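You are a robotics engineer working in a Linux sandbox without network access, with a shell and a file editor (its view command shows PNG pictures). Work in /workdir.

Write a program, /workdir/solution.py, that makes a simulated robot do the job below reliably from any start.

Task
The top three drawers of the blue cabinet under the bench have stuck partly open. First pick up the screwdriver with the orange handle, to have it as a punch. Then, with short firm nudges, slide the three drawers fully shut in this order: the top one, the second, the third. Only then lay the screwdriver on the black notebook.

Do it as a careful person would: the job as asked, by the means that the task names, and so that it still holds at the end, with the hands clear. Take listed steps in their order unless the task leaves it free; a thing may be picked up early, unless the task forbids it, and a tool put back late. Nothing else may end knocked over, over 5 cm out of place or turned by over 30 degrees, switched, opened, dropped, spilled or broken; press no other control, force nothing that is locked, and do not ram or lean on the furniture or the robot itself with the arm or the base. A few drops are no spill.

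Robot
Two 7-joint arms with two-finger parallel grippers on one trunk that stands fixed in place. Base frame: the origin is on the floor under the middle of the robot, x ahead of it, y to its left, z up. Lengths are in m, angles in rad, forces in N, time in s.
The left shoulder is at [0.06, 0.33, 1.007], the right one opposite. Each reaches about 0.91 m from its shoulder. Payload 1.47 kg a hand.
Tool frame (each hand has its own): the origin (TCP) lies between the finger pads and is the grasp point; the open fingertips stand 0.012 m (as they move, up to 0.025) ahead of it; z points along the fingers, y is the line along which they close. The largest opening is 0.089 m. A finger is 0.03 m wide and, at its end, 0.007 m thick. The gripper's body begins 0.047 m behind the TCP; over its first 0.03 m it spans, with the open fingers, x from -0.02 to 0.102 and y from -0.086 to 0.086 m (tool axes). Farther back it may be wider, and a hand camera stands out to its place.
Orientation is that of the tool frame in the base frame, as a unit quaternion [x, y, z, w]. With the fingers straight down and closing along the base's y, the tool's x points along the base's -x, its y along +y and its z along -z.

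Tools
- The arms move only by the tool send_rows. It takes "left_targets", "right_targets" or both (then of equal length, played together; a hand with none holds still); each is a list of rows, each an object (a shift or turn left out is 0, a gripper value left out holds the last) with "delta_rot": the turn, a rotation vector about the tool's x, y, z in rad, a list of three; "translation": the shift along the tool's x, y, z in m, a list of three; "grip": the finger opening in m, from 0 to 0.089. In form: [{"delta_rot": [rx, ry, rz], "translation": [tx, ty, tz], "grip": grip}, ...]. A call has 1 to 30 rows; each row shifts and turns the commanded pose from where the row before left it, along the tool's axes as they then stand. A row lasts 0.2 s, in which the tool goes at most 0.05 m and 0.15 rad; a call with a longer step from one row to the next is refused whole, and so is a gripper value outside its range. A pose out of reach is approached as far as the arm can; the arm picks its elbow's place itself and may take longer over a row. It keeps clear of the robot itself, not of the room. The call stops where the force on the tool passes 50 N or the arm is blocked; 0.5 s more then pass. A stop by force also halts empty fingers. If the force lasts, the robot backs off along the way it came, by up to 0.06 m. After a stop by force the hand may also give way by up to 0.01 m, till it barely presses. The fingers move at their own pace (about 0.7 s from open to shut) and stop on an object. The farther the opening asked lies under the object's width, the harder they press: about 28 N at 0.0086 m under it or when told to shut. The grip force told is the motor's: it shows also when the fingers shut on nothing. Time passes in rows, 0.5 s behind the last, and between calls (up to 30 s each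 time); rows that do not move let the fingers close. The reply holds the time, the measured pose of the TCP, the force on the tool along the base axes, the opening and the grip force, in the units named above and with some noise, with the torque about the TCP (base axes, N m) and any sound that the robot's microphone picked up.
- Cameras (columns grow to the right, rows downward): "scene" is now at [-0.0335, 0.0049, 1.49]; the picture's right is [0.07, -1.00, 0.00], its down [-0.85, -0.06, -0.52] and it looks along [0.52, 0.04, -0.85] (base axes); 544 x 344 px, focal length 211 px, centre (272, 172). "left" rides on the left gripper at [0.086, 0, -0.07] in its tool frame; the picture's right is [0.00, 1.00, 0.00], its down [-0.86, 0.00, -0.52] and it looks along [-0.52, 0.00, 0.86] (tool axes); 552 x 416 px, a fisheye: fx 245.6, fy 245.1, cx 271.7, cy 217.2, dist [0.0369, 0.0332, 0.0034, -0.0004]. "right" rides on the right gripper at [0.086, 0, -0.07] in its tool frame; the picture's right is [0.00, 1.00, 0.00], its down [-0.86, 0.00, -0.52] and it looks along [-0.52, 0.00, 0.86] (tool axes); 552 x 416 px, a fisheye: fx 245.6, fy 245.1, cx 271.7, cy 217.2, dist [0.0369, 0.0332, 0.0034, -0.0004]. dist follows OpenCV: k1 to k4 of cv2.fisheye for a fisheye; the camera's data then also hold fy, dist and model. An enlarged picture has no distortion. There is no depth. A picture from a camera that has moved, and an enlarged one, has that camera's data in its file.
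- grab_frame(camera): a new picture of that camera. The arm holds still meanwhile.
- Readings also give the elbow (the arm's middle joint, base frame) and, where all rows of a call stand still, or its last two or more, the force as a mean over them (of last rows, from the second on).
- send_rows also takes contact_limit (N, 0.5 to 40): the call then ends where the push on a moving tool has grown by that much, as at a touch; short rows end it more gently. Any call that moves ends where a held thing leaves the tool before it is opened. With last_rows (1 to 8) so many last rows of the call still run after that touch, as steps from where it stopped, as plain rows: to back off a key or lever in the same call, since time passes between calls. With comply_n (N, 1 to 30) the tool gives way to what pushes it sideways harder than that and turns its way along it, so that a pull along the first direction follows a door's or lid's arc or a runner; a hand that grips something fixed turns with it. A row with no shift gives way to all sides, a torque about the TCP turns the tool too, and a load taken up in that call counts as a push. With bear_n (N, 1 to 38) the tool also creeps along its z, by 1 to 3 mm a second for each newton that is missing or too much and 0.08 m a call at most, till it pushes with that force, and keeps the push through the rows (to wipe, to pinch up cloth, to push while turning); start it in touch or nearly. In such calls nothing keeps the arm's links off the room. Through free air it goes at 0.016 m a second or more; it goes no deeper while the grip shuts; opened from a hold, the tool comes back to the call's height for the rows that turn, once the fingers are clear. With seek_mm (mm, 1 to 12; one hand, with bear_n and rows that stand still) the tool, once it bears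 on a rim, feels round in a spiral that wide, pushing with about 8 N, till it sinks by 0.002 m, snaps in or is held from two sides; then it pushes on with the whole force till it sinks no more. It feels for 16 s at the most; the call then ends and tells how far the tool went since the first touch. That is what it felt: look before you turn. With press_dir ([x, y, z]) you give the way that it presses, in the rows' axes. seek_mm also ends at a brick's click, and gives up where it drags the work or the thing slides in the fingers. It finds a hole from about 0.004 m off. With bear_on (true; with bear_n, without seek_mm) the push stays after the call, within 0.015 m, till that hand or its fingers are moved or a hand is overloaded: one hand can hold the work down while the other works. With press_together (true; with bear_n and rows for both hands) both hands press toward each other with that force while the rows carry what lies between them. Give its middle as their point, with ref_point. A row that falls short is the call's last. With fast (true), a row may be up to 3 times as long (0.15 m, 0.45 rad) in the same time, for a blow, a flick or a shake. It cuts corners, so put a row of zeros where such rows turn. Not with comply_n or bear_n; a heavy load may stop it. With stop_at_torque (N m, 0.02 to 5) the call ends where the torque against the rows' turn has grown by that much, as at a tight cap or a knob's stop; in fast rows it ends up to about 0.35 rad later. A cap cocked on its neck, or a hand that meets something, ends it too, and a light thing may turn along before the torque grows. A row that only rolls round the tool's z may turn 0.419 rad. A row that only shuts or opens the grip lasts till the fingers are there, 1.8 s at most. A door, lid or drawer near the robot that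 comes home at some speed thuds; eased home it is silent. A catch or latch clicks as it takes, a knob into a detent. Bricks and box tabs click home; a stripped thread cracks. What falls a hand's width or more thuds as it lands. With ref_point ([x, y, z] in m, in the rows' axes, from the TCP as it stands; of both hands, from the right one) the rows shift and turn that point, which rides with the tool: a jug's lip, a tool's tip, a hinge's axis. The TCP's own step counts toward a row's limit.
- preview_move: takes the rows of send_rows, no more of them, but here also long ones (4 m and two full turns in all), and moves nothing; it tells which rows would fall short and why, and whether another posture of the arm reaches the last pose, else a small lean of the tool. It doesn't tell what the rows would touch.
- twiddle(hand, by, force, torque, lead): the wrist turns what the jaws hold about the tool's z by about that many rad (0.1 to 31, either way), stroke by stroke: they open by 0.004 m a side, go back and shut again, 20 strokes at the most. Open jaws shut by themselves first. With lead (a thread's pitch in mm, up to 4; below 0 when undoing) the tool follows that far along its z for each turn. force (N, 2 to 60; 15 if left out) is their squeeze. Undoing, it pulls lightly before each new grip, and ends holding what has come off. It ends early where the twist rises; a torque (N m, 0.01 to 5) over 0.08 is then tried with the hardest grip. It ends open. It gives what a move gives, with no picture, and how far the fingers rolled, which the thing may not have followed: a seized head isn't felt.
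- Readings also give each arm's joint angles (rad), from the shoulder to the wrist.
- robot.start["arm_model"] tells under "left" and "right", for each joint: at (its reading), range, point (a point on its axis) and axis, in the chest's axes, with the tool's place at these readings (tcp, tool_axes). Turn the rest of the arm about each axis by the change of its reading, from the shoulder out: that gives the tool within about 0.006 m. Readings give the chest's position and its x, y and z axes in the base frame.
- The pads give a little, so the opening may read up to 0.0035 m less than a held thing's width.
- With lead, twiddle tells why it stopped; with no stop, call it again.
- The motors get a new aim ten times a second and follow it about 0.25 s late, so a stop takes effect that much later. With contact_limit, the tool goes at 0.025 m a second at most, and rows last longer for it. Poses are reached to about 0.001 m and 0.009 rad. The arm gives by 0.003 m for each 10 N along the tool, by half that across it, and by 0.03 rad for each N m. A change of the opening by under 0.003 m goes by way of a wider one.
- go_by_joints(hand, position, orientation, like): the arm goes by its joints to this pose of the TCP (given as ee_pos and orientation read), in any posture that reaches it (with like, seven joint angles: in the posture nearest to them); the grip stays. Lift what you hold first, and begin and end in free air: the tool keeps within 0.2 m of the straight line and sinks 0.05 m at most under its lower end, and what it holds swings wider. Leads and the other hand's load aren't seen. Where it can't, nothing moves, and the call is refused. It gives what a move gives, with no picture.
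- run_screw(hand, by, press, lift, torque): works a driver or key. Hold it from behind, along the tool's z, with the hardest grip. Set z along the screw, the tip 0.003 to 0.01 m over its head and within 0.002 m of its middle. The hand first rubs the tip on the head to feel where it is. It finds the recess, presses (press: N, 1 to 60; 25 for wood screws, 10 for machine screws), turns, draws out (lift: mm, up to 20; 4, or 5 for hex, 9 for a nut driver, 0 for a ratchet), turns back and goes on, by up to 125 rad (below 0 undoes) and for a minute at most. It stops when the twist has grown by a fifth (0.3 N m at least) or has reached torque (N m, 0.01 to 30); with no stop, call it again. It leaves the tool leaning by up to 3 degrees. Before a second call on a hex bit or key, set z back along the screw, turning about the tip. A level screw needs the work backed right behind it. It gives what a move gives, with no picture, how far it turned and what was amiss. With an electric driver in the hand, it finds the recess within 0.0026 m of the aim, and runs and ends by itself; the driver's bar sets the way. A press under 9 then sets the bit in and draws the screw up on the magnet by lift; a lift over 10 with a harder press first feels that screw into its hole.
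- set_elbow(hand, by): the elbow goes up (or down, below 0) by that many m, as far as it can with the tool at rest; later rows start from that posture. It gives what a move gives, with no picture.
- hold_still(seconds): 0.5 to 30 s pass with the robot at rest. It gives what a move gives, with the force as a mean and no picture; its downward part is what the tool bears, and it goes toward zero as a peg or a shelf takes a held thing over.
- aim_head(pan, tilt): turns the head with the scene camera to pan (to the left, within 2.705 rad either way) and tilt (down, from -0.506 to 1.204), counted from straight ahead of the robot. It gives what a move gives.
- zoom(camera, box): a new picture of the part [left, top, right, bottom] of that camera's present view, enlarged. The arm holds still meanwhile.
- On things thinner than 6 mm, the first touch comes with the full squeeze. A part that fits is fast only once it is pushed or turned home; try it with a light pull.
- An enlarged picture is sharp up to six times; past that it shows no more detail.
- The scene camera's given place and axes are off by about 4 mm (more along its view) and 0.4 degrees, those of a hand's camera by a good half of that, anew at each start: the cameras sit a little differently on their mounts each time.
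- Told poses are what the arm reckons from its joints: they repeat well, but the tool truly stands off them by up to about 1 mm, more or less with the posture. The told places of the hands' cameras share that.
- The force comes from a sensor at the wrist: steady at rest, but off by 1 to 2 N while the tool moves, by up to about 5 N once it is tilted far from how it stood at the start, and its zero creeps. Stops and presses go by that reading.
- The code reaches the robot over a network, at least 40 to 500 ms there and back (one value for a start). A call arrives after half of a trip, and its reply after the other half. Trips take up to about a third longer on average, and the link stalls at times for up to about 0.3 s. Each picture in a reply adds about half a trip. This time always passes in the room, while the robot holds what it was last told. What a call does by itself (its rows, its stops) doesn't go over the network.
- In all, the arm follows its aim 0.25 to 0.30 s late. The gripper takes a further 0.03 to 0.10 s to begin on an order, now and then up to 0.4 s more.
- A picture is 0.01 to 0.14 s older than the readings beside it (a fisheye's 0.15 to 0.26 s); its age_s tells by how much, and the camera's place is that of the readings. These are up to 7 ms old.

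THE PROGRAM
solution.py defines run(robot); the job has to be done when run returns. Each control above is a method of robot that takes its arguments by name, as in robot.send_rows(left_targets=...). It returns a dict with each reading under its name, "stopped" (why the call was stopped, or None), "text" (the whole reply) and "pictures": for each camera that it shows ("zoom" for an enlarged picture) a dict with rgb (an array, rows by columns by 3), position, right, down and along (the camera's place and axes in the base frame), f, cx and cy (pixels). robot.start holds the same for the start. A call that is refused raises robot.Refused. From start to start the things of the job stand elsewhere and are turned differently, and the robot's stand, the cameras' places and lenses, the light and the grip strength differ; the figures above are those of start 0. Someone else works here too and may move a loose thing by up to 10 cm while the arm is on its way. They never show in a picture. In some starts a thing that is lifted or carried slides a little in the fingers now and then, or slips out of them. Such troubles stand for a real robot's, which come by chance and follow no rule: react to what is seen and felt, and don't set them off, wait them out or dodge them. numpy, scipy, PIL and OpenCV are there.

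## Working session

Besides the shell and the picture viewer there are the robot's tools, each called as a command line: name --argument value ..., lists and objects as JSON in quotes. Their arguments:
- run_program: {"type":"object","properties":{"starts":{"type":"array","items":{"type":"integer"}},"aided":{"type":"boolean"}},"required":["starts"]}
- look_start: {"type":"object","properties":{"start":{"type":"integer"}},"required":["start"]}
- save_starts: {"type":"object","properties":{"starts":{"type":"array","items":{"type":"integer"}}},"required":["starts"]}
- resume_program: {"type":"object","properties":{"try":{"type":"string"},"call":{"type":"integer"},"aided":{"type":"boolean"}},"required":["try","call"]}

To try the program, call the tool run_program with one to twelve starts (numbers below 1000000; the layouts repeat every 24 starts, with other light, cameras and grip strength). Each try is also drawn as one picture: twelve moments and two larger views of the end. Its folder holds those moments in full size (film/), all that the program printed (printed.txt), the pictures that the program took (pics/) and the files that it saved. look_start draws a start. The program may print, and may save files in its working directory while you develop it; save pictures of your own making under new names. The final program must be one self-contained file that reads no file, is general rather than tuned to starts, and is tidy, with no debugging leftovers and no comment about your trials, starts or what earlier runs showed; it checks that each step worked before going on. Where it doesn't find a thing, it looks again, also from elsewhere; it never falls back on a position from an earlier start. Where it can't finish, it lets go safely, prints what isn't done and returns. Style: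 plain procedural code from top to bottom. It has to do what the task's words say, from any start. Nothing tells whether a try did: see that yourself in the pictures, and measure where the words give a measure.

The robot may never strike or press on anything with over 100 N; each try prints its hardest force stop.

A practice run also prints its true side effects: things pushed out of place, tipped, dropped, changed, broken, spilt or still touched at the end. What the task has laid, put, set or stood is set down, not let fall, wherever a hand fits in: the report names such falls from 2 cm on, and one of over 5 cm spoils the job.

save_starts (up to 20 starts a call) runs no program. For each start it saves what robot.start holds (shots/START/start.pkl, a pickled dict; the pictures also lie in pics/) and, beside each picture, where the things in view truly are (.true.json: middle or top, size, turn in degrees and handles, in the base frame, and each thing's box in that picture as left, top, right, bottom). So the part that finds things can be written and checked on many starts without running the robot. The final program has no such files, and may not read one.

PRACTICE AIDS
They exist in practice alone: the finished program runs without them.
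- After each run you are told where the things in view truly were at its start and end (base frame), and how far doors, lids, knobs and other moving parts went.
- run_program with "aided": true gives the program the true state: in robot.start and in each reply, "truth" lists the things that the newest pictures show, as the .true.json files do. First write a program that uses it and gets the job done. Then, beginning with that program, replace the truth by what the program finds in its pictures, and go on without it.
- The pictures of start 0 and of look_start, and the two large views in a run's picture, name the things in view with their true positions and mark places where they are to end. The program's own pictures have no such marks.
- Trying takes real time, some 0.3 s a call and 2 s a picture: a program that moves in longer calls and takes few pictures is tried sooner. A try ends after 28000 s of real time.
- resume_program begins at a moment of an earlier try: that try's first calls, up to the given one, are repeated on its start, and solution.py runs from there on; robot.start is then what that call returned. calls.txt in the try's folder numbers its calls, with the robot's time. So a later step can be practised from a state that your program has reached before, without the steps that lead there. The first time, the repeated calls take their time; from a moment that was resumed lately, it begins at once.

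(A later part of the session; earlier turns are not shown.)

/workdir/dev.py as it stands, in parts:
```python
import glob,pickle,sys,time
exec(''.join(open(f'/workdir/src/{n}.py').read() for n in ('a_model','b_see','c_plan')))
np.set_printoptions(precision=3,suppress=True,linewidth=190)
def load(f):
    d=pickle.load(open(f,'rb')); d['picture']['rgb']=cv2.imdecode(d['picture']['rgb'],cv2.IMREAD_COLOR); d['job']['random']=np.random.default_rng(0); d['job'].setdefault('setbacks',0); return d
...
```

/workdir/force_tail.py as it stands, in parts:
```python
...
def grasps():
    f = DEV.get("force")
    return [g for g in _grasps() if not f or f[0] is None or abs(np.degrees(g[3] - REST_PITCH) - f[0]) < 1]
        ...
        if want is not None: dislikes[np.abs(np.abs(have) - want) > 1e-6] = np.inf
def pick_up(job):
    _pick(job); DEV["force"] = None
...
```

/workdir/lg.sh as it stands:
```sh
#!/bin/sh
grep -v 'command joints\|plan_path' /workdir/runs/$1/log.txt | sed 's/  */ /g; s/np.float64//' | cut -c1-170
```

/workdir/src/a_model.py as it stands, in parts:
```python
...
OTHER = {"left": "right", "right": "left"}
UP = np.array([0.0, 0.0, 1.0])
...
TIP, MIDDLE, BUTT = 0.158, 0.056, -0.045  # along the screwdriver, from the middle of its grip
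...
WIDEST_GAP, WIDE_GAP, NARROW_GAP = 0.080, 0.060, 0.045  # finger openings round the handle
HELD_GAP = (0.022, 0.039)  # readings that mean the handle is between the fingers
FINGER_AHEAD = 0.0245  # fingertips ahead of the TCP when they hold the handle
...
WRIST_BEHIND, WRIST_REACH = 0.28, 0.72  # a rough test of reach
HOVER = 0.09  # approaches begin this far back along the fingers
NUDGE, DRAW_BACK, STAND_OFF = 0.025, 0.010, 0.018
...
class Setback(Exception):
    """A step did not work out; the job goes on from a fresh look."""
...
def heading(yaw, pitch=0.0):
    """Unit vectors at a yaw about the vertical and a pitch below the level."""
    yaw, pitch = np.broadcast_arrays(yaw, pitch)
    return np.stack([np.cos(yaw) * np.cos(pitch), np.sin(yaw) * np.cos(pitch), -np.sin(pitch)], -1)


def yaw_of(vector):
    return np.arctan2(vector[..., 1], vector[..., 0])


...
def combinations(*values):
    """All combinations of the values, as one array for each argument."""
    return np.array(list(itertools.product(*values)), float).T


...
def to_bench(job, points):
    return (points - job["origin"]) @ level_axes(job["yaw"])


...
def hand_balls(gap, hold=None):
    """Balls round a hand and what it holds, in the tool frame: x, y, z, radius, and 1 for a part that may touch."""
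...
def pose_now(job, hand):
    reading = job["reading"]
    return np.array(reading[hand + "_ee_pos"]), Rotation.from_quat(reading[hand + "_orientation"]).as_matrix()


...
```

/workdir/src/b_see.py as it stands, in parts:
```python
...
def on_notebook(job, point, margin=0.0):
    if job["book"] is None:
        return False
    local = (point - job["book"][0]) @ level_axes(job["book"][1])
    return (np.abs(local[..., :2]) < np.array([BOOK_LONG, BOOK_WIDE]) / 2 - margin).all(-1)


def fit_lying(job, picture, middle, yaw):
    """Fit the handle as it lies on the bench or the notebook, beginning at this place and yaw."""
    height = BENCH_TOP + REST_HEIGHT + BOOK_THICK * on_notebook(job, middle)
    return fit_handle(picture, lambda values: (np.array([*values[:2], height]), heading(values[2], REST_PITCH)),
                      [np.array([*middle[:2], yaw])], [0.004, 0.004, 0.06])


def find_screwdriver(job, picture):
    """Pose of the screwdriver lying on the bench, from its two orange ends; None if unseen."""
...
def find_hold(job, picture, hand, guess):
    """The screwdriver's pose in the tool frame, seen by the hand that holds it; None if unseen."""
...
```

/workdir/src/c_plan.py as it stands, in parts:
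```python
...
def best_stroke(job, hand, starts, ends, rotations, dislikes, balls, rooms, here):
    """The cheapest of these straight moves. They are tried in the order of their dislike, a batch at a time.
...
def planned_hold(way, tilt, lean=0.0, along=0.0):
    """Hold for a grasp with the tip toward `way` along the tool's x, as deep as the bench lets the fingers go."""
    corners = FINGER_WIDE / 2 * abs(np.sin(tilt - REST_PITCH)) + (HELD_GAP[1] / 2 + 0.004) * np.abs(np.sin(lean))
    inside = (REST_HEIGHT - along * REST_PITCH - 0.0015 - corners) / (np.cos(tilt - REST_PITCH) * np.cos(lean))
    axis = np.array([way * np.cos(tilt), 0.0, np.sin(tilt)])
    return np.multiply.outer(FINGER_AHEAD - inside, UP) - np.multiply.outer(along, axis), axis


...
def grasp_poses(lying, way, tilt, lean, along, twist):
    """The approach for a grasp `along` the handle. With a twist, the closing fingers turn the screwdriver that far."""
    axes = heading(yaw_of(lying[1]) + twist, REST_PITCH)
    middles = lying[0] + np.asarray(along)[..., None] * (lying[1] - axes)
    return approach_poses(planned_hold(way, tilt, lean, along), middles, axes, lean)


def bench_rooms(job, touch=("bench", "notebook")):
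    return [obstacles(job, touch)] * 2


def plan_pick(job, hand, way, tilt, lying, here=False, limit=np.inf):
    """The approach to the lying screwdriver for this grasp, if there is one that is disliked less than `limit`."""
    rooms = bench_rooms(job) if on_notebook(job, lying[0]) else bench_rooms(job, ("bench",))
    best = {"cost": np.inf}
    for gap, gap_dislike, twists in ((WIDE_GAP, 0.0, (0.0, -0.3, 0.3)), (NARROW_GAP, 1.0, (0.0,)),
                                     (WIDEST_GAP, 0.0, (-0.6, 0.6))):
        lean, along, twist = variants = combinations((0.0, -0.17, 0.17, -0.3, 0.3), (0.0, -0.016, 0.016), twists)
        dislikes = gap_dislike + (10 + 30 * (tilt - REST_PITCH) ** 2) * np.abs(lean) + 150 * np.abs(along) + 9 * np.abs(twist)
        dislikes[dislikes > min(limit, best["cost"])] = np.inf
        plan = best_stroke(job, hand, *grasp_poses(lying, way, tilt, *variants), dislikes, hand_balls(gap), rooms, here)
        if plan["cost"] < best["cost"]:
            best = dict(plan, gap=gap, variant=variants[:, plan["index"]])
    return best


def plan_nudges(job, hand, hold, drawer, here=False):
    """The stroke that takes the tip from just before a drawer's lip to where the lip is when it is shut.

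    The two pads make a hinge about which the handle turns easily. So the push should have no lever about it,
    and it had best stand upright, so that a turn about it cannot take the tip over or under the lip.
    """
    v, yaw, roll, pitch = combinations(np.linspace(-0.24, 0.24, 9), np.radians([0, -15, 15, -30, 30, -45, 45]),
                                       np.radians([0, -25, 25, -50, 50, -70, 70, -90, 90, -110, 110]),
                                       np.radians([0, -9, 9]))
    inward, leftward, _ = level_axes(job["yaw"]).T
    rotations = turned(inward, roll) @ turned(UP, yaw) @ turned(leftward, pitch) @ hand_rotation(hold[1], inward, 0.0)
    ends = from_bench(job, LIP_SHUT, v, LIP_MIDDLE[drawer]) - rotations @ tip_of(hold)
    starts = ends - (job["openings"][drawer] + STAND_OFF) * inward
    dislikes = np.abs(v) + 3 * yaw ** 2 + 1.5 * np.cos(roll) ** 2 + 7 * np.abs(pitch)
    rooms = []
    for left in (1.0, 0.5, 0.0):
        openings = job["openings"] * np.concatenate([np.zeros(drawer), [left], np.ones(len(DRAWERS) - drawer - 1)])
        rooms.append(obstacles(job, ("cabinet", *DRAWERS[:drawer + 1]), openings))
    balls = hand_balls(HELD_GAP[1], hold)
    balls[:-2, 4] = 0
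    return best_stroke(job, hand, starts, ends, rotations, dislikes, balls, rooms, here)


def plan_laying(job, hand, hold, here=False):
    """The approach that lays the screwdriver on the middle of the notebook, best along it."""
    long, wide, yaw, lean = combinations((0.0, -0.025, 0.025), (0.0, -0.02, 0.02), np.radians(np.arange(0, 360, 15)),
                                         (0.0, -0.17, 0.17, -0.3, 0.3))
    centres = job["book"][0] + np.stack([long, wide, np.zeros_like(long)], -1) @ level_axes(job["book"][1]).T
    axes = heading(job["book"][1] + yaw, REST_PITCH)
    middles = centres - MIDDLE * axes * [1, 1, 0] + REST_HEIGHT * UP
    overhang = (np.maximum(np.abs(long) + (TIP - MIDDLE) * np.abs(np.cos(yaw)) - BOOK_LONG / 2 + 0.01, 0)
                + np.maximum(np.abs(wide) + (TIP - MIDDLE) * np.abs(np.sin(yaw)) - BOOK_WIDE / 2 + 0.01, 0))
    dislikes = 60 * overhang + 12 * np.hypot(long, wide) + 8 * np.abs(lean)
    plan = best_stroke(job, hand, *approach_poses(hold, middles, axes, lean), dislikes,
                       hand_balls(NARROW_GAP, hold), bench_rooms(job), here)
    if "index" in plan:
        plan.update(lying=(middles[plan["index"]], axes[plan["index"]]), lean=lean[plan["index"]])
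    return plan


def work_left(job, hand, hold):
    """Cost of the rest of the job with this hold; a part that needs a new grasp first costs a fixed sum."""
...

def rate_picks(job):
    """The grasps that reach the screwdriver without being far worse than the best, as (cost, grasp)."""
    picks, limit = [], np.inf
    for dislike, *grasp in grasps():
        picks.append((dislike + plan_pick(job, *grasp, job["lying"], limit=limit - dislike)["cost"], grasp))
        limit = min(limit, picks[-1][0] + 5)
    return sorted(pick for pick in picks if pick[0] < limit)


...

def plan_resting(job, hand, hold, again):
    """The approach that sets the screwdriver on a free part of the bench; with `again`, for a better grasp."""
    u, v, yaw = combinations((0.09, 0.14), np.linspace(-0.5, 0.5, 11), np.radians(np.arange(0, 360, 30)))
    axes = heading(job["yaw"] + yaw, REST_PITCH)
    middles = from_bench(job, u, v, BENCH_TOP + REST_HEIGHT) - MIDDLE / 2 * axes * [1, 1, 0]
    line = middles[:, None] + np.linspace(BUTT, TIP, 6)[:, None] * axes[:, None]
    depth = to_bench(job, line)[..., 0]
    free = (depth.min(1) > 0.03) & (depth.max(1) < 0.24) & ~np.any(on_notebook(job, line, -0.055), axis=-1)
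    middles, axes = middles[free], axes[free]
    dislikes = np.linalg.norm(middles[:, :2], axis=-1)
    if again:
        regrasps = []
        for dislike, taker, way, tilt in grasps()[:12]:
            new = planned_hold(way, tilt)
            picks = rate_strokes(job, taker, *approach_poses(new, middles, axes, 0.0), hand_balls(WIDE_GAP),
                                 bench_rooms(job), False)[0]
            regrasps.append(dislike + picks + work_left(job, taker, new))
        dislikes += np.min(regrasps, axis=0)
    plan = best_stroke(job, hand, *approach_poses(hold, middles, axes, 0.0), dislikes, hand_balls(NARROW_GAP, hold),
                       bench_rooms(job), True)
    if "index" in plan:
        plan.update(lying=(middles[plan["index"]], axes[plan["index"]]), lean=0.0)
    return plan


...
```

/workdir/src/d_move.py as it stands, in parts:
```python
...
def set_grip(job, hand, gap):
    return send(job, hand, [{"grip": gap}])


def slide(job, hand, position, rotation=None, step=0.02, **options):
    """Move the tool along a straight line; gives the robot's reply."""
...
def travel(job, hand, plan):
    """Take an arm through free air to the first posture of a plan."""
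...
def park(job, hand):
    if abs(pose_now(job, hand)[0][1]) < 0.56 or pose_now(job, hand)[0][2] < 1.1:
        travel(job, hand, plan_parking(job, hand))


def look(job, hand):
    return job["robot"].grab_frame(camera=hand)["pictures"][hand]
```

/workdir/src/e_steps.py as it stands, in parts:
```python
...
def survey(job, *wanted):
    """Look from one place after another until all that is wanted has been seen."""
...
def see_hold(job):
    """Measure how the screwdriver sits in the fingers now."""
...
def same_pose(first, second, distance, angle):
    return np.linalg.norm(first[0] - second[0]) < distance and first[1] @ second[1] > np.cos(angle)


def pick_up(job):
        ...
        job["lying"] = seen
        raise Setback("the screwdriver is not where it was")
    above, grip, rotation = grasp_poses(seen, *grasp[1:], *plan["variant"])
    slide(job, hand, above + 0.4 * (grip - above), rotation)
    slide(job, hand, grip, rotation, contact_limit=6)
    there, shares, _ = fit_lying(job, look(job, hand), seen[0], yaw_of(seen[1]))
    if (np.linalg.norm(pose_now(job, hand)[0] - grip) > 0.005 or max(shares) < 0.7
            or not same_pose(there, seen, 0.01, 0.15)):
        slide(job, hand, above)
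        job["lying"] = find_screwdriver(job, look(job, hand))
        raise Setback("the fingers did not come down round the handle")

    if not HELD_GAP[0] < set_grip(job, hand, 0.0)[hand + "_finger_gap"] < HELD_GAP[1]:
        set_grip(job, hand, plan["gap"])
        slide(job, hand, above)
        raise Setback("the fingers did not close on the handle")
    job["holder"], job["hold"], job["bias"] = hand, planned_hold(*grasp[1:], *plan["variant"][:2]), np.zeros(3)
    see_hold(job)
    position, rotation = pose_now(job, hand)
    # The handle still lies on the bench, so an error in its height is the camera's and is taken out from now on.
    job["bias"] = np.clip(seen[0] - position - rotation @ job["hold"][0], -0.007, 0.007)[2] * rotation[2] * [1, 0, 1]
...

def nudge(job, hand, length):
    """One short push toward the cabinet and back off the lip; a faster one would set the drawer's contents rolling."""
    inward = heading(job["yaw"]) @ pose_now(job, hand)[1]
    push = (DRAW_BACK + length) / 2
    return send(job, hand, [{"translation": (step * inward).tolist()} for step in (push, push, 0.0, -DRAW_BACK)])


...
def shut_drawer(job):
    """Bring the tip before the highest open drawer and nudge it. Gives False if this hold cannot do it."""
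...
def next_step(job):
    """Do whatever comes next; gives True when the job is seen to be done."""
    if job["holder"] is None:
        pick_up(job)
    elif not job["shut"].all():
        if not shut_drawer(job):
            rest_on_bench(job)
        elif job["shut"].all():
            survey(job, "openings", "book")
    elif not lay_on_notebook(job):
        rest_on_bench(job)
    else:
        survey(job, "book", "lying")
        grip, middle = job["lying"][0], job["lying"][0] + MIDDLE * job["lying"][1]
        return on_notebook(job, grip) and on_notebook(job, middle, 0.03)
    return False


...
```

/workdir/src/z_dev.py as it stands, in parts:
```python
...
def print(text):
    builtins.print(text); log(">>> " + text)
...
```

```bash
cd /workdir && for s in 8 9; do echo == $s; ./lg.sh 019_start$s | head -36 | cut -c1-150; done; echo == 10;  ./lg.sh 019_start10 | head -30| cut -c1-150; echo == 4;  ./lg.sh 019_start4 | head -50| cut -c1-150 | grep -v 'travel\|choose'
```

```text
== 8
FORCE (0, None, 0.016, None)
[ 7.7 #0] travel left cost 0.34 at [-0.227 0.763 1.22 ] q [-0.166 -0.277 -0.679 1.508 -0.18 1.847 1.466] (0.3s)
[ 9.3 #0] travel right cost 0.05 at [-0.144 0.05 1.217] q [ 0.901 -0.404 0.056 1.81 -0.285 1.51 -2.206] (0.0s)
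[ 9.3 #1] find_notebook [0.093 0.431 0.913] 55 err [2.909 0.174] 0.0 (1.1s)
[ 9.3 #1] find_screwdriver [0.126 0.005 0.915] 134 err [5.224 2.613 0. ] 2.0 (0.3s)
[ 9.3 #1] find_openings [0.078 0.097 0.117] eye [-0.251 0.051 1.249] origin [ 0.482 -0.102 0. ] yaw 0.08 (0.0s)
[ 9.3 #1] centre_cabinet True origin [ 0.482 -0.105 0. ] (0.0s)
[ 9.3 #1] choose_grasp ('left', -1, (0.065)) (3.3s)
[ 21.2 #1] travel right cost 0.33 at [-0.232 -0.555 1.22 ] q [-0.166 -0.277 -0.679 1.508 -0.18 1.847 1.466] (0.3s)
[ 21.2 #1] plan_pick 7.53 gap 0.06 variant [-0.17 0.016 -0.3 ] (0.0s)
[ 28.8 #1] travel left cost 7.53 at [0.105 0.015 1.019] q [ 0.745 0.749 -0.035 0.837 -0.134 1.493 -0.366] (0.2s)
[ 28.8 #2] find_screwdriver [0.122 0.006 0.915] 132 err [ 1.488 -0.027 0. ] -0.4 (0.3s)
[ 33.9 #2] command left [0.109 0.017 0.93 ] F [0.2, 0.3, 0.5] gap 0.0601 (0.0s)
[ 33.9 #3] fit_lying [0.121 0.007 0.915] 131 err [1.05 0.807 0. ] -0.7 shares [0.965 0.893] (0.1s)
[ 36.0 #4] find_hold mid [16.2 0. 17.113] pitch 1.3 true mid [16.237 -0.728 15.353] pitch 1.3 y 0.14 0.08 0.1 0.12 (0.2s)
[ 38.1 #5] find_hold mid [16.868 -0. 13.865] pitch 1.6 true mid [16.487 -1.112 14.658] pitch 2.1 y 0.14 0.08 0.1 0.12 (0.2s)
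[ 38.1 #5] plan_nudges 0 cost 0.55 axis [ 0.966 -0. -0.259] fingers [ 0.026 1. -0.011] hinge load -0.00 (0.2s)
>>> Trying again: the screwdriver slipped out of the fingers.
[ 45.8 #5] travel left cost 0.19 at [-0.144 0.05 1.217] q [ 1.099 -0.088 0.02 1.503 -0.339 1.556 -2.045] (0.0s)
[ 45.8 #6] find_notebook [0.093 0.428 0.913] 55 err [-1.061 -6.023] -0.3 (1.1s)
[ 45.8 #6] find_screwdriver None (0.1s)
[ 49.0 #6] travel left cost 0.09 at [-0.144 0.3 1.217] q [ 1.307 -0.802 -0.297 2.011 -0.549 1.691 -2.193] (0.0s)
[ 49.0 #7] find_notebook [0.093 0.431 0.913] 54 err [-1.344 -3.071] -0.6 (0.9s)
[ 49.0 #7] find_screwdriver None (0.1s)
[ 56.0 #7] travel left cost 0.33 at [-0.228 0.764 1.22 ] q [-0.166 -0.277 -0.679 1.508 -0.18 1.847 1.466] (0.0s)
[ 64.0 #7] travel right cost 0.34 at [-0.144 -0.2 1.217] q [ 0.865 -0.943 -0.262 2.09 -0.448 1.653 -2.573] (0.0s)
[ 64.0 #8] find_notebook [0.09 0.432 0.913] 56 err [ 1.198 -2.432] 0.6 (1.0s)
[ 64.0 #8] find_screwdriver None (0.1s)
[ 67.8 #8] travel right cost 0.09 at [-0.144 0.15 1.217] q [ 1.085 -0.119 0.022 1.536 -0.336 1.549 -2.055] (0.0s)
[ 67.8 #9] find_notebook [0.095 0.434 0.913] 55 err [5.172 0.346] -0.3 (1.0s)
[ 67.8 #9] find_screwdriver None (0.1s)
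[ 71.6 #9] travel right cost 0.08 at [-0.144 -0.08 1.217] q [ 1.34 -0.774 -0.317 1.993 -0.558 1.681 -2.177] (0.0s)
[ 71.6 #10] find_notebook [0.091 0.433 0.913] 56 err [ 1.381 -1.391] 0.9 (1.0s)
[ 71.6 #10] find_screwdriver None (0.1s)
[ 78.7 #10] travel right cost 0.34 at [-0.233 -0.555 1.22 ] q [-0.166 -0.277 -0.679 1.508 -0.18 1.847 1.466] (0.0s)
[ 86.8 #10] travel left cost 0.40 at [-0.144 0.42 1.217] q [ 0.826 -0.935 -0.278 2.086 -0.442 1.635 -2.621] (0.0s)
== 9
FORCE (-50, None, None, None)
[ 7.6 #0] travel left cost 0.34 at [-0.23 0.764 1.22 ] q [-0.167 -0.278 -0.679 1.509 -0.18 1.847 1.466] (0.3s)
[ 9.1 #0] travel right cost 0.06 at [-0.144 0.05 1.217] q [ 0.9 -0.408 0.057 1.813 -0.286 1.512 -2.202] (0.0s)
[ 9.1 #1] find_notebook [0.086 0.298 0.913] 93 err [ 8.78 -1.043] -0.6 (1.0s)
[ 9.1 #1] find_screwdriver [0.092 0.119 0.915] -29 err [ 2.764 -2.183 0. ] 0.9 (0.2s)
[ 9.1 #1] find_openings [0.078 0.097 0.116] eye [-0.253 0.049 1.249] origin [ 0.482 -0.104 0. ] yaw -0.15 (0.0s)
[ 9.1 #1] centre_cabinet True origin [ 0.482 -0.113 0. ] (0.0s)
[ 9.1 #1] choose_grasp ('right', -1, (-0.8076646259971647)) (0.4s)
[ 9.1 #1] plan_pick 6.15 gap 0.08 variant [ 0. 0. -0.6] (0.0s)
[ 14.0 #1] travel right cost 6.15 at [0.117 0.079 1.01 ] q [ 0.09 0.625 0.171 1.248 0.745 1.533 -1.925] (0.0s)
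[ 14.0 #2] find_screwdriver [0.089 0.129 0.915] -30 err [-0.609 -1.372 0. ] -0.1 (0.3s)
[ 18.2 #2] command right [0.096 0.114 0.928] F [0.0, 0.3, 0.1] gap 0.08 (0.0s)
[ 18.2 #3] fit_lying [0.089 0.129 0.915] -30 err [-0.941 -0.791 0. ] 0.0 shares [0.955 0.939] (0.1s)
[ 20.2 #4] find_hold mid [ 0.654 0. 28.874] pitch -44.5 true mid [ 2.397 -0.967 27.502] pitch -45.0 y 0.18 0.08 0.1 0.12 (0.3s)
>>> Trying again: the screwdriver slipped out of the fingers.
[ 24.9 #4] travel right cost 0.13 at [-0.144 0.05 1.217] q [ 0.015 -0.574 0.588 1.836 0.102 1.472 -2.556] (0.0s)
[ 24.9 #5] find_notebook [0.081 0.306 0.913] 92 err [ 0.388 -2.523] -1.8 (1.0s)
[ 24.9 #5] find_screwdriver [0.073 0.108 0.915] -50 err [ 1.38 -1.139 -1. ] 4.0 (0.2s)
[ 24.9 #5] choose_grasp ('right', -1, (-0.8076646259971647)) (0.4s)
[ 24.9 #5] plan_pick 0.75 gap 0.06 variant [0. 0. 0.] (0.0s)
[ 30.4 #5] travel right cost 0.75 at [0.108 0.066 1.01 ] q [-0.152 0.855 0.682 1.008 0.333 1.688 -1.865] (0.0s)
[ 30.4 #6] find_screwdriver [0.072 0.107 0.915] -50 err [-0.178 -1.693 -1. ] 3.8 (0.3s)
[ 34.7 #6] command right [0.082 0.095 0.929] F [-0.4, 0.0, 0.1] gap 0.06 (0.0s)
[ 34.7 #7] fit_lying [0.072 0.108 0.915] -50 err [-0.149 -0.691 -1. ] 3.8 shares [0.909 0.895] (0.1s)
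[ 36.2 #8] find_hold mid [-0.799 0. 22.53 ] pitch -46.2 true mid [ 1.128 0.243 21.242] pitch -42.1 y -0.05 0.08 0.1 0.12 (0.2s)
[ 38.3 #9] find_hold mid [ 0.635 -0. 21.562] pitch -46.6 true mid [ 1.138 0.595 20.682] pitch -42.2 y -0.05 0.08 0.1 0.12 (0.2s)
[ 49.5 #9] travel right cost 4.29 at [ 0.103 -0.024 1.01 ] q [-0.468 0.63 0.726 1.395 0.431 1.539 -1.93 ] (0.0s)
[ 49.5 #10] find_hold mid [-0.092 -0. 21.301] pitch -46.3 true mid [ 1.226 -0.319 20.649] pitch -41.6 y -0.04 0.08 0.1 0.12 (0.2s)
[ 54.4 #10] command right [0.086 0.007 0.929] F [0.0, -0.3, -0.1] gap 0.03 stopped in row 13 (0.0s)
[ 57.1 #11] find_screwdriver [0.077 0.021 0.915] -61 err [-1.003 -0.982 -1. ] 3.3 (0.3s)
[ 57.1 #11] choose_grasp ('right', 1, (0.065)) (13.8s)
[ 57.1 #11] plan_pick 0.59 gap 0.06 variant [0. 0. 0.] (0.1s)
[ 79.3 #11] travel right cost 0.59 at [0.077 0.021 1.016] q [-0.054 0.292 0.592 1.584 -0.167 1.316 1.619] (0.3s)
[ 79.3 #12] find_screwdriver [0.078 0.022 0.915] -61 err [ 0.119 -0.356 -1. ] 3.4 (0.3s)
[ 83.5 #12] command right [0.078 0.022 0.925] F [-0.5, 0.1, 0.3] gap 0.06 (0.0s)
[ 83.5 #13] fit_lying [0.077 0.023 0.915] -61 err [-0.565 0.661 -1. ] 3.2 shares [0.845 0.941] (0.1s)
== 10
FORCE (50, 0.17, 0.016, 0.6)
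[ 8.0 #0] travel left cost 0.34 at [-0.232 0.811 1.22 ] q [-0.166 -0.277 -0.679 1.508 -0.18 1.847 1.466] (0.3s)
[ 10.3 #0] travel right cost 0.05 at [-0.144 0.05 1.217] q [ 1.606 -0.603 -0.408 1.875 -0.591 1.676 -1.998] (0.0s)
[ 10.3 #1] find_notebook [0.135 0.321 0.913] 29 err [-7.475 -1.626] 0.3 (1.0s)
[ 10.3 #1] find_screwdriver [ 0.14 -0.183 0.915] 75 err [-2.454 -1.281 0. ] 0.7 (0.2s)
[ 10.3 #1] find_openings [0.079 0.098 0.118] eye [-0.245 0.051 1.25 ] origin [ 0.476 -0.152 0. ] yaw 0.39 (0.0s)
[ 10.3 #1] centre_cabinet True origin [ 0.476 -0.161 0. ] (0.0s)
[ 10.3 #1] choose_grasp ('right', 1, (0.9376646259971648)) (0.8s)
[ 10.3 #1] plan_pick 14.45 gap 0.08 variant [ 0.17 -0.016 -0.6 ] (0.0s)
[ 17.0 #1] travel right cost 14.45 at [ 0.096 -0.233 1.014] q [ 1.24 -0.86 -1.406 2.258 -0.123 0.584 -0.83 ] (0.0s)
[ 17.0 #2] find_screwdriver [ 0.144 -0.172 0.915] 74 err [1.657 0.828 0. ] -0.3 (0.3s)
[ 21.7 #2] command right [ 0.126 -0.202 0.932] F [-0.2, 0.4, 0.5] gap 0.08 (0.0s)
[ 21.7 #3] fit_lying [ 0.144 -0.172 0.915] 74 err [1.501 0.698 0. ] -0.5 shares [0.948 0.96 ] (0.1s)
[ 23.6 #4] find_hold mid [-64.015 0. 67.063] pitch 39.2 true mid [ 8.687 -8.465 40.974] pitch 52.3 y -0.38 0.08 0.1 0.12 (0.2s)
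[ 26.5 #5] find_hold mid [-23.107 -0. 34.715] pitch 39.5 true mid [-4.111 -9.247 48.408] pitch 72.2 y -0.35 0.08 0.1 0.12 (0.3s)
[ 26.5 #5] plan_nudges 0 cost 1.04 axis [ 0.866 0. -0.5 ] fingers [ 0.506 -0.766 -0.397] hinge load -0.00 (0.2s)
[ 26.5 #5] search_path right FAILED 26 0.035 (4.5s)
[ 26.5 #5] search_path right FAILED 25 0.035 (4.4s)
[ 47.7 #5] travel right cost 1.04 at [-0.244 0.012 0.84 ] q [ 1.353 0.227 0.084 2.469 -0.666 1.519 -2.389] (10.5s)
[ 47.7 #6] find_hold mid [-31.106 -0. 39.436] pitch 40.8 true mid [-18.064 -12.042 50.279] pitch 70.9 y -0.36 0.08 0.1 0.12 (0.2s)
[ 50.7 #7] find_hold mid [-34.242 -0. 37.662] pitch 35.2 true mid [-18.041 -11.497 49.684] pitch 71.0 y -0.36 0.08 0.1 0.12 (0.2s)
[ 52.4 #7] plan_nudges 0 cost 0.84 axis [ 0.866 0. -0.5 ] fingers [ 0.491 -0.817 -0.302] hinge load -0.00 (0.2s)
[ 53.7 #7] travel right cost 0.84 at [-0.231 0.011 0.842] q [ 1.34 0.33 0.07 2.392 -0.683 1.602 -2.29 ] (0.0s)
[ 53.7 #8] find_hold mid [-36.103 -0. 38.616] pitch 34.7 true mid [-18.053 -12.039 50.747] pitch 70.8 y -0.37 0.08 0.1 0.12 (0.2s)
[ 56.8 #9] find_hold mid [-36.744 -0. 39.098] pitch 34.2 true mid [-18.526 -11.553 50.152] pitch 71.3 y -0.36 0.08 0.1 0.12 (0.2s)
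[ 63.7 #9] command right [-0.15 0.008 0.849] F [-0.4, 0.8, -1.5] gap 0.0269 (0.0s)
[ 68.7 #9] travel right cost 0.10 at [-0.144 0.05 1.217] q [ 0.761 -0.563 0.067 1.934 -0.238 1.506 -2.342] (0.2s)
[ 68.7 #10] find_openings [0.079 0.099 0.119] eye [-0.248 0.049 1.25 ] origin [ 0.475 -0.161 0. ] yaw 0.23 (0.0s)
>>> Trying again: the top drawer was neither felt nor heard to come home.
[ 68.7 #10] plan_nudges 0 cost 0.92 axis [ 0.866 -0. -0.5 ] fingers [ 0.49 -0.827 -0.276] hinge load 0.00 (0.2s)
== 4
FORCE (50, None, None, None)
[ 9.2 #1] find_notebook [0.119 0.262 0.913] 96 err [-1.358 4.211] -0.1 (1.0s)
[ 9.2 #1] find_screwdriver [ 0.126 -0.165 0.915] 146 err [-1.012 3.863 0. ] -0.2 (0.2s)
[ 9.2 #1] find_openings [0.078 0.097 0.117] eye [-0.249 0.051 1.25 ] origin [ 0.479 -0.098 0. ] yaw -0.25 (0.0s)
[ 9.2 #1] centre_cabinet True origin [ 0.479 -0.101 0. ] (0.0s)
[ 9.2 #1] plan_pick 6.17 gap 0.08 variant [ 0. 0. -0.6] (0.0s)
[ 14.8 #2] find_screwdriver [ 0.127 -0.165 0.915] 145 err [0.021 0.82 0. ] -1.0 (0.2s)
[ 19.0 #2] command right [ 0.133 -0.18 0.928] F [-0.6, -0.2, 0.9] gap 0.0799 (0.0s)
[ 19.0 #3] fit_lying [ 0.127 -0.164 0.915] 145 err [0.346 1.156 0. ] -0.7 shares [0.795 0.965] (0.1s)
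>>> Trying again: the fingers did not close on the handle.
[ 26.2 #4] find_notebook [0.117 0.264 0.913] 96 err [-5.623 3.209] 0.0 (1.0s)
[ 26.2 #4] find_screwdriver [ 0.125 -0.162 0.915] 129 err [-1.884 2.553 0. ] 1.9 (0.2s)
[ 26.2 #4] plan_pick 3.45 gap 0.06 variant [ 0. 0. -0.3] (0.0s)
[ 31.7 #5] find_screwdriver [ 0.127 -0.164 0.915] 127 err [0.463 0.348 0. ] -0.4 (0.4s)
[ 36.1 #5] command right [ 0.133 -0.18 0.928] F [-0.4, -0.6, 0.9] gap 0.0604 (0.0s)
[ 36.1 #6] fit_lying [ 0.128 -0.164 0.915] 126 err [0.891 0.542 0. ] -0.6 shares [0.805 0.973] (0.1s)
>>> Trying again: the fingers did not close on the handle.
[ 43.0 #7] find_notebook [0.118 0.265 0.913] 97 err [-3.891 4.138] 1.0 (0.9s)
[ 43.0 #7] find_screwdriver [ 0.122 -0.163 0.915] 126 err [-2.894 2.066 0. ] -0.0 (0.2s)
[ 43.0 #7] plan_pick 3.58 gap 0.06 variant [ 0. 0. -0.3] (0.0s)
[ 48.0 #8] find_screwdriver [ 0.125 -0.164 0.915] 125 err [-0.252 0.449 0. ] -0.8 (0.3s)
[ 52.4 #8] command right [ 0.13 -0.179 0.929] F [-0.2, -0.9, 1.0] gap 0.0597 (0.0s)
[ 52.4 #9] fit_lying [ 0.125 -0.164 0.915] 125 err [0.208 0.22 0. ] -1.0 shares [0.796 0.967] (0.1s)
>>> Trying again: the fingers did not close on the handle.
[ 59.4 #10] find_notebook [0.117 0.264 0.913] 96 err [-4.052 3.235] 0.1 (1.1s)
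[ 59.4 #10] find_screwdriver [ 0.122 -0.163 0.915] 126 err [-1.348 1.433 0. ] 0.6 (0.3s)
[ 59.4 #10] plan_pick 3.66 gap 0.06 variant [ 0. 0. -0.3] (0.1s)
[ 64.9 #11] find_screwdriver [ 0.124 -0.164 0.915] 124 err [0.727 1.036 0. ] -0.7 (0.3s)
[ 69.2 #11] command right [ 0.128 -0.18 0.928] F [-0.2, -1.0, 0.5] gap 0.0601 (0.0s)
[ 69.2 #12] fit_lying [ 0.124 -0.166 0.915] 124 err [ 0.708 -0.951 0. ] -0.6 shares [0.79 0.972] (0.1s)
>>> Trying again: the fingers did not close on the handle.
[ 76.1 #13] find_notebook [0.118 0.262 0.913] 96 err [-3.917 1.743] -0.1 (1.0s)
[ 76.1 #13] find_screwdriver [ 0.119 -0.161 0.915] 124 err [-2.525 2.521 0. ] -0.2 (0.3s)
[ 76.1 #13] plan_pick 4.82 gap 0.06 variant [0. 0.016 0. ] (0.1s)
```

View /workdir/runs/019_start8/film.png

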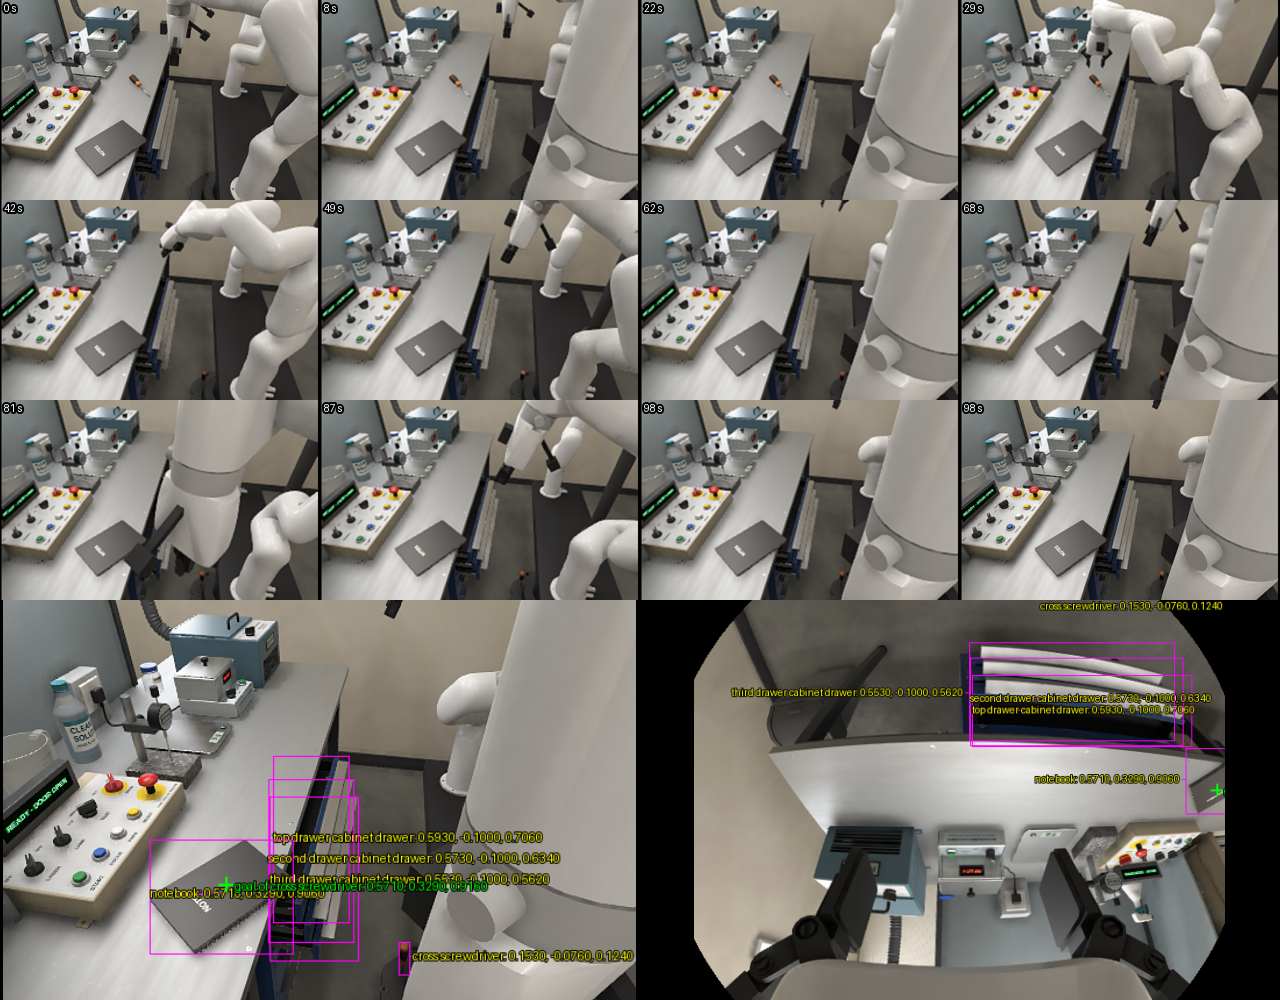

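```bash
cd /workdir && python3 - <<'E'
def sub(f,a,b):
    s=open(f).read(); assert s.count(a)==1,(f,a,s.count(a)); open(f,'w').write(s.replace(a,b))
A,B,C,D,Ee=[f'src/{n}.py' for n in ('a_model','b_see','c_plan','d_move','e_steps')]
s=open(C).read()
i,j=s.index('def plan_pick'),s.index('def plan_nudges')
s=s[:i]+'''def plan_pick(job, hand, way, tilt, lying, firm, here=False, limit=np.inf):
    """The approach to the lying screwdriver for this grasp, if there is one that is disliked less than `limit`.

    A firm grasp is square to the handle and deep enough to carry it by. Others reach farther, but only drag it.
    """
    rooms = bench_rooms(job) if on_notebook(job, lying[0]) else bench_rooms(job, ("bench",))
    best = {"cost": np.inf, "gap": WIDE_GAP}
    for gap, twists in ((WIDE_GAP, (0.0, -0.3, 0.3)), (NARROW_GAP, (0.0,)), (WIDEST_GAP, (-0.6, 0.6))):
        lean, along, twist = variants = combinations(LEANS, (0.0, -0.016, 0.016), twists)
        dislikes = (gap == NARROW_GAP) + 10 * np.abs(lean) + 100 * np.abs(along) + 9 * np.abs(twist)
        loose = (along != 0) | (twist != 0) | (planned_hold(way, tilt, lean)[0][:, 2] > FINGER_AHEAD - 0.004)
        dislikes[(dislikes > min(limit, best["cost"])) | (loose & firm)] = np.inf
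        plan = best_stroke(job, hand, *grasp_poses(lying, way, tilt, *variants), dislikes, hand_balls(gap), rooms, here)
        if plan["cost"] < best["cost"]:
            best = dict(plan, gap=gap, variant=variants[:, plan["index"]])
    return best


def plan_drag(job, hand, lying):
    """A short shift over the bench toward the arm, away from the instruments and clear of the notebook."""
    yaw, length = combinations(np.radians(np.arange(0, 360, 20)), (0.03, 0.06, 0.1))
    shifts = length[:, None] * heading(yaw)
    line = lying[0] + np.linspace(BUTT, TIP, 8)[:, None] * lying[1] + shifts[:, None]
    depth = to_bench(job, line)[..., 0]
    dislikes = (np.linalg.norm(lying[0] + shifts - job["arms"][hand]["point"][1], axis=-1)
                + 10 * np.maximum(0.05 - depth[:, :4].min(1), 0) + 2 * np.maximum(depth.max(1) - 0.2, 0)
                + 0.05 * on_notebook(job, line, -0.02).sum(1) + 0.1 * on_notebook(job, lying[0] + shifts, -0.05))
    return shifts[np.argmin(dislikes)]


'''+s[j:]
s=s.replace('''(0.0, -0.02, 0.02), np.radians(np.arange(0, 360, 15)),
                                         (0.0, -0.17, 0.17, -0.3, 0.3))''','''(0.0, -0.02, 0.02),
                                         np.radians(np.arange(0, 360, 15)), LEANS)''')
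i,j=s.index('def rate_picks'),s.index('def plan_resting')
s=s[:i]+'''def rate_picks(job, firm):
    """The grasps that reach the screwdriver without being far worse than the best, as (cost, grasp)."""
    picks, limit = [], np.inf
    for dislike, *grasp in grasps():
        picks.append((dislike + plan_pick(job, *grasp, job["lying"], firm, limit=limit - dislike)["cost"], grasp))
        limit = min(limit, picks[-1][0] + 5)
    return sorted(pick for pick in picks if pick[0] < limit)


def choose_grasp(job):
    """The firm grasp that makes the pick and the rest of the job cheapest; None if none reaches."""
    best = (np.inf, None)
    for cost, (hand, way, tilt) in rate_picks(job, firm=True):
        if cost < best[0]:
            best = min(best, (cost + work_left(job, hand, planned_hold(way, tilt)), (hand, way, tilt)))
    return best[1]


'''+s[j:]
open(C,'w').write(s)
sub(A,'''HOVER = 0.09''','''LEANS = (0.0, -0.17, 0.17, -0.3, 0.3)  # rolls of the hand about the lying screwdriver
HOVER = 0.09''')
sub(B,'''    if job["book"] is None:
        return False
    local = (point''','''    local = (point''')
s=open(Ee).read()
i,j=s.index('def pick_up'),s.index('def nudge(')
s=s[:i]+'''def rise_and_look(job, hand, position):
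    slide(job, hand, position)
    job["lying"] = find_screwdriver(job, look(job, hand))


def reach_handle(job, grasp, firm):
    """Bring the open fingers down round the handle. Gives the plan, with the screwdriver's pose as seen from near."""
    hand = job["hand"] = grasp[0]
    lying, job["lying"] = job["lying"], None
    park(job, OTHER[hand])
    plan = plan_pick(job, *grasp, lying, firm, here=True)
    set_grip(job, hand, plan["gap"])
    travel(job, hand, plan)
    seen = find_screwdriver(job, look(job, hand))
    if seen is None or not same_pose(seen, lying, 0.02, 0.2):
        job["lying"] = seen
        raise Setback("the screwdriver is not where it was")

    above, grip, rotation = grasp_poses(seen, *grasp[1:], *plan["variant"])
    slide(job, hand, above + 0.4 * (grip - above), rotation)
    slide(job, hand, grip, rotation, contact_limit=6)
    there, shares, _ = fit_lying(job, look(job, hand), seen[0], yaw_of(seen[1]))
    down = np.linalg.norm(pose_now(job, hand)[0] - grip) < 0.005
    if not (down and max(shares) > 0.7 and same_pose(there, seen, 0.01, 0.15)):
        rise_and_look(job, hand, above)
        raise Setback("the fingers did not come down round the handle")
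    return dict(plan, lying=seen, start=above, end=grip)


def drag_nearer(job):
    """Where no firm grasp reaches the screwdriver, pinch it anyhow and draw it over the bench to a better place."""
    picks = rate_picks(job, firm=False)
    if not picks:
        job["lying"] = None
        raise Setback("no grasp reaches the screwdriver")
    grasp = picks[0][1]
    hand, plan = grasp[0], reach_handle(job, grasp, firm=False)
    if set_grip(job, hand, 0.0)[hand + "_finger_gap"] > HELD_GAP[0]:
        slide(job, hand, plan["end"] + plan_drag(job, hand, plan["lying"]) + 0.002 * UP, step=0.005, contact_limit=8)
    set_grip(job, hand, plan["gap"])
    rise_and_look(job, hand, pose_now(job, hand)[0] + plan["start"] - plan["end"])


def pick_up(job, grasp):
    """Take the screwdriver by its grip, and lift it if it sits in the fingers as planned."""
    hand, plan = grasp[0], reach_handle(job, grasp, firm=True)
    planned, hold = planned_hold(*grasp[1:], plan["variant"][0]), None
    if HELD_GAP[0] < set_grip(job, hand, 0.0)[hand + "_finger_gap"] < HELD_GAP[1]:
        hold = find_hold(job, look(job, hand), hand, planned)
    if hold is None or not same_pose(hold, planned, 0.014, 0.25):
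        set_grip(job, hand, plan["gap"])
        rise_and_look(job, hand, plan["start"])
        raise Setback("the fingers did not close squarely on the handle")
    # The handle still lies on the bench, so an error in its height is the camera's and is taken out from now on.
    position, rotation = pose_now(job, hand)
    error = np.clip(plan["lying"][0] - position - rotation @ hold[0], -0.007, 0.007)[2]
    job["holder"], job["hold"], job["bias"] = hand, hold, error * rotation[2] * [1, 0, 1]
    slide(job, hand, plan["start"])
    see_hold(job)


'''+s[j:]
s=s.replace('''    slide(job, hand, above)
    job["lying"] = find_screwdriver(job, look(job, hand))


def rest_on''','''    rise_and_look(job, hand, above)


def rest_on''')
s=s.replace('''    if job["holder"] is None:
        pick_up(job)
    elif not job["shut"].all():
        if not shut_drawer(job):''','''    if job["holder"] is None:
        if job["lying"] is None:
            survey(job, "book", "lying")
        grasp = choose_grasp(job)
        if grasp is None:
            drag_nearer(job)
        else:
            pick_up(job, grasp)
    elif not job["shut"].all():
        if job["setbacks"] == 3 or not shut_drawer(job):''')
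open(Ee,'w').write(s)
E
python3 - <<'E'
import os; os.chdir('/workdir')
from dev import *
# how far the first sight of a fresh grasp lies from the planned hold
rows=[]
for r in sorted(glob.glob('runs/01[678]_*')):
    L=sorted(glob.glob(r+'/look*'))
    for a,b in zip(L,L[1:]):
        if 'pick_up' in a and 'see_hold' in b:
            d=load(b); h=find_hold(d['job'],d['picture'],d['hand'],d['job']['hold']); p=d['job']['hold']
            rows.append((np.linalg.norm(h[0]-p[0])*1000,np.arccos(h[1]@p[1]),abs(h[1][1])))
rows=np.array(rows); print(len(rows),np.sort(rows,0)[-6:])
E
```

```text
32 [[4.144 0.04  0.031]
 [4.287 0.043 0.042]
 [4.443 0.047 0.043]
 [4.801 0.052 0.045]
 [4.991 0.053 0.052]
 [5.032 0.062 0.061]]
```

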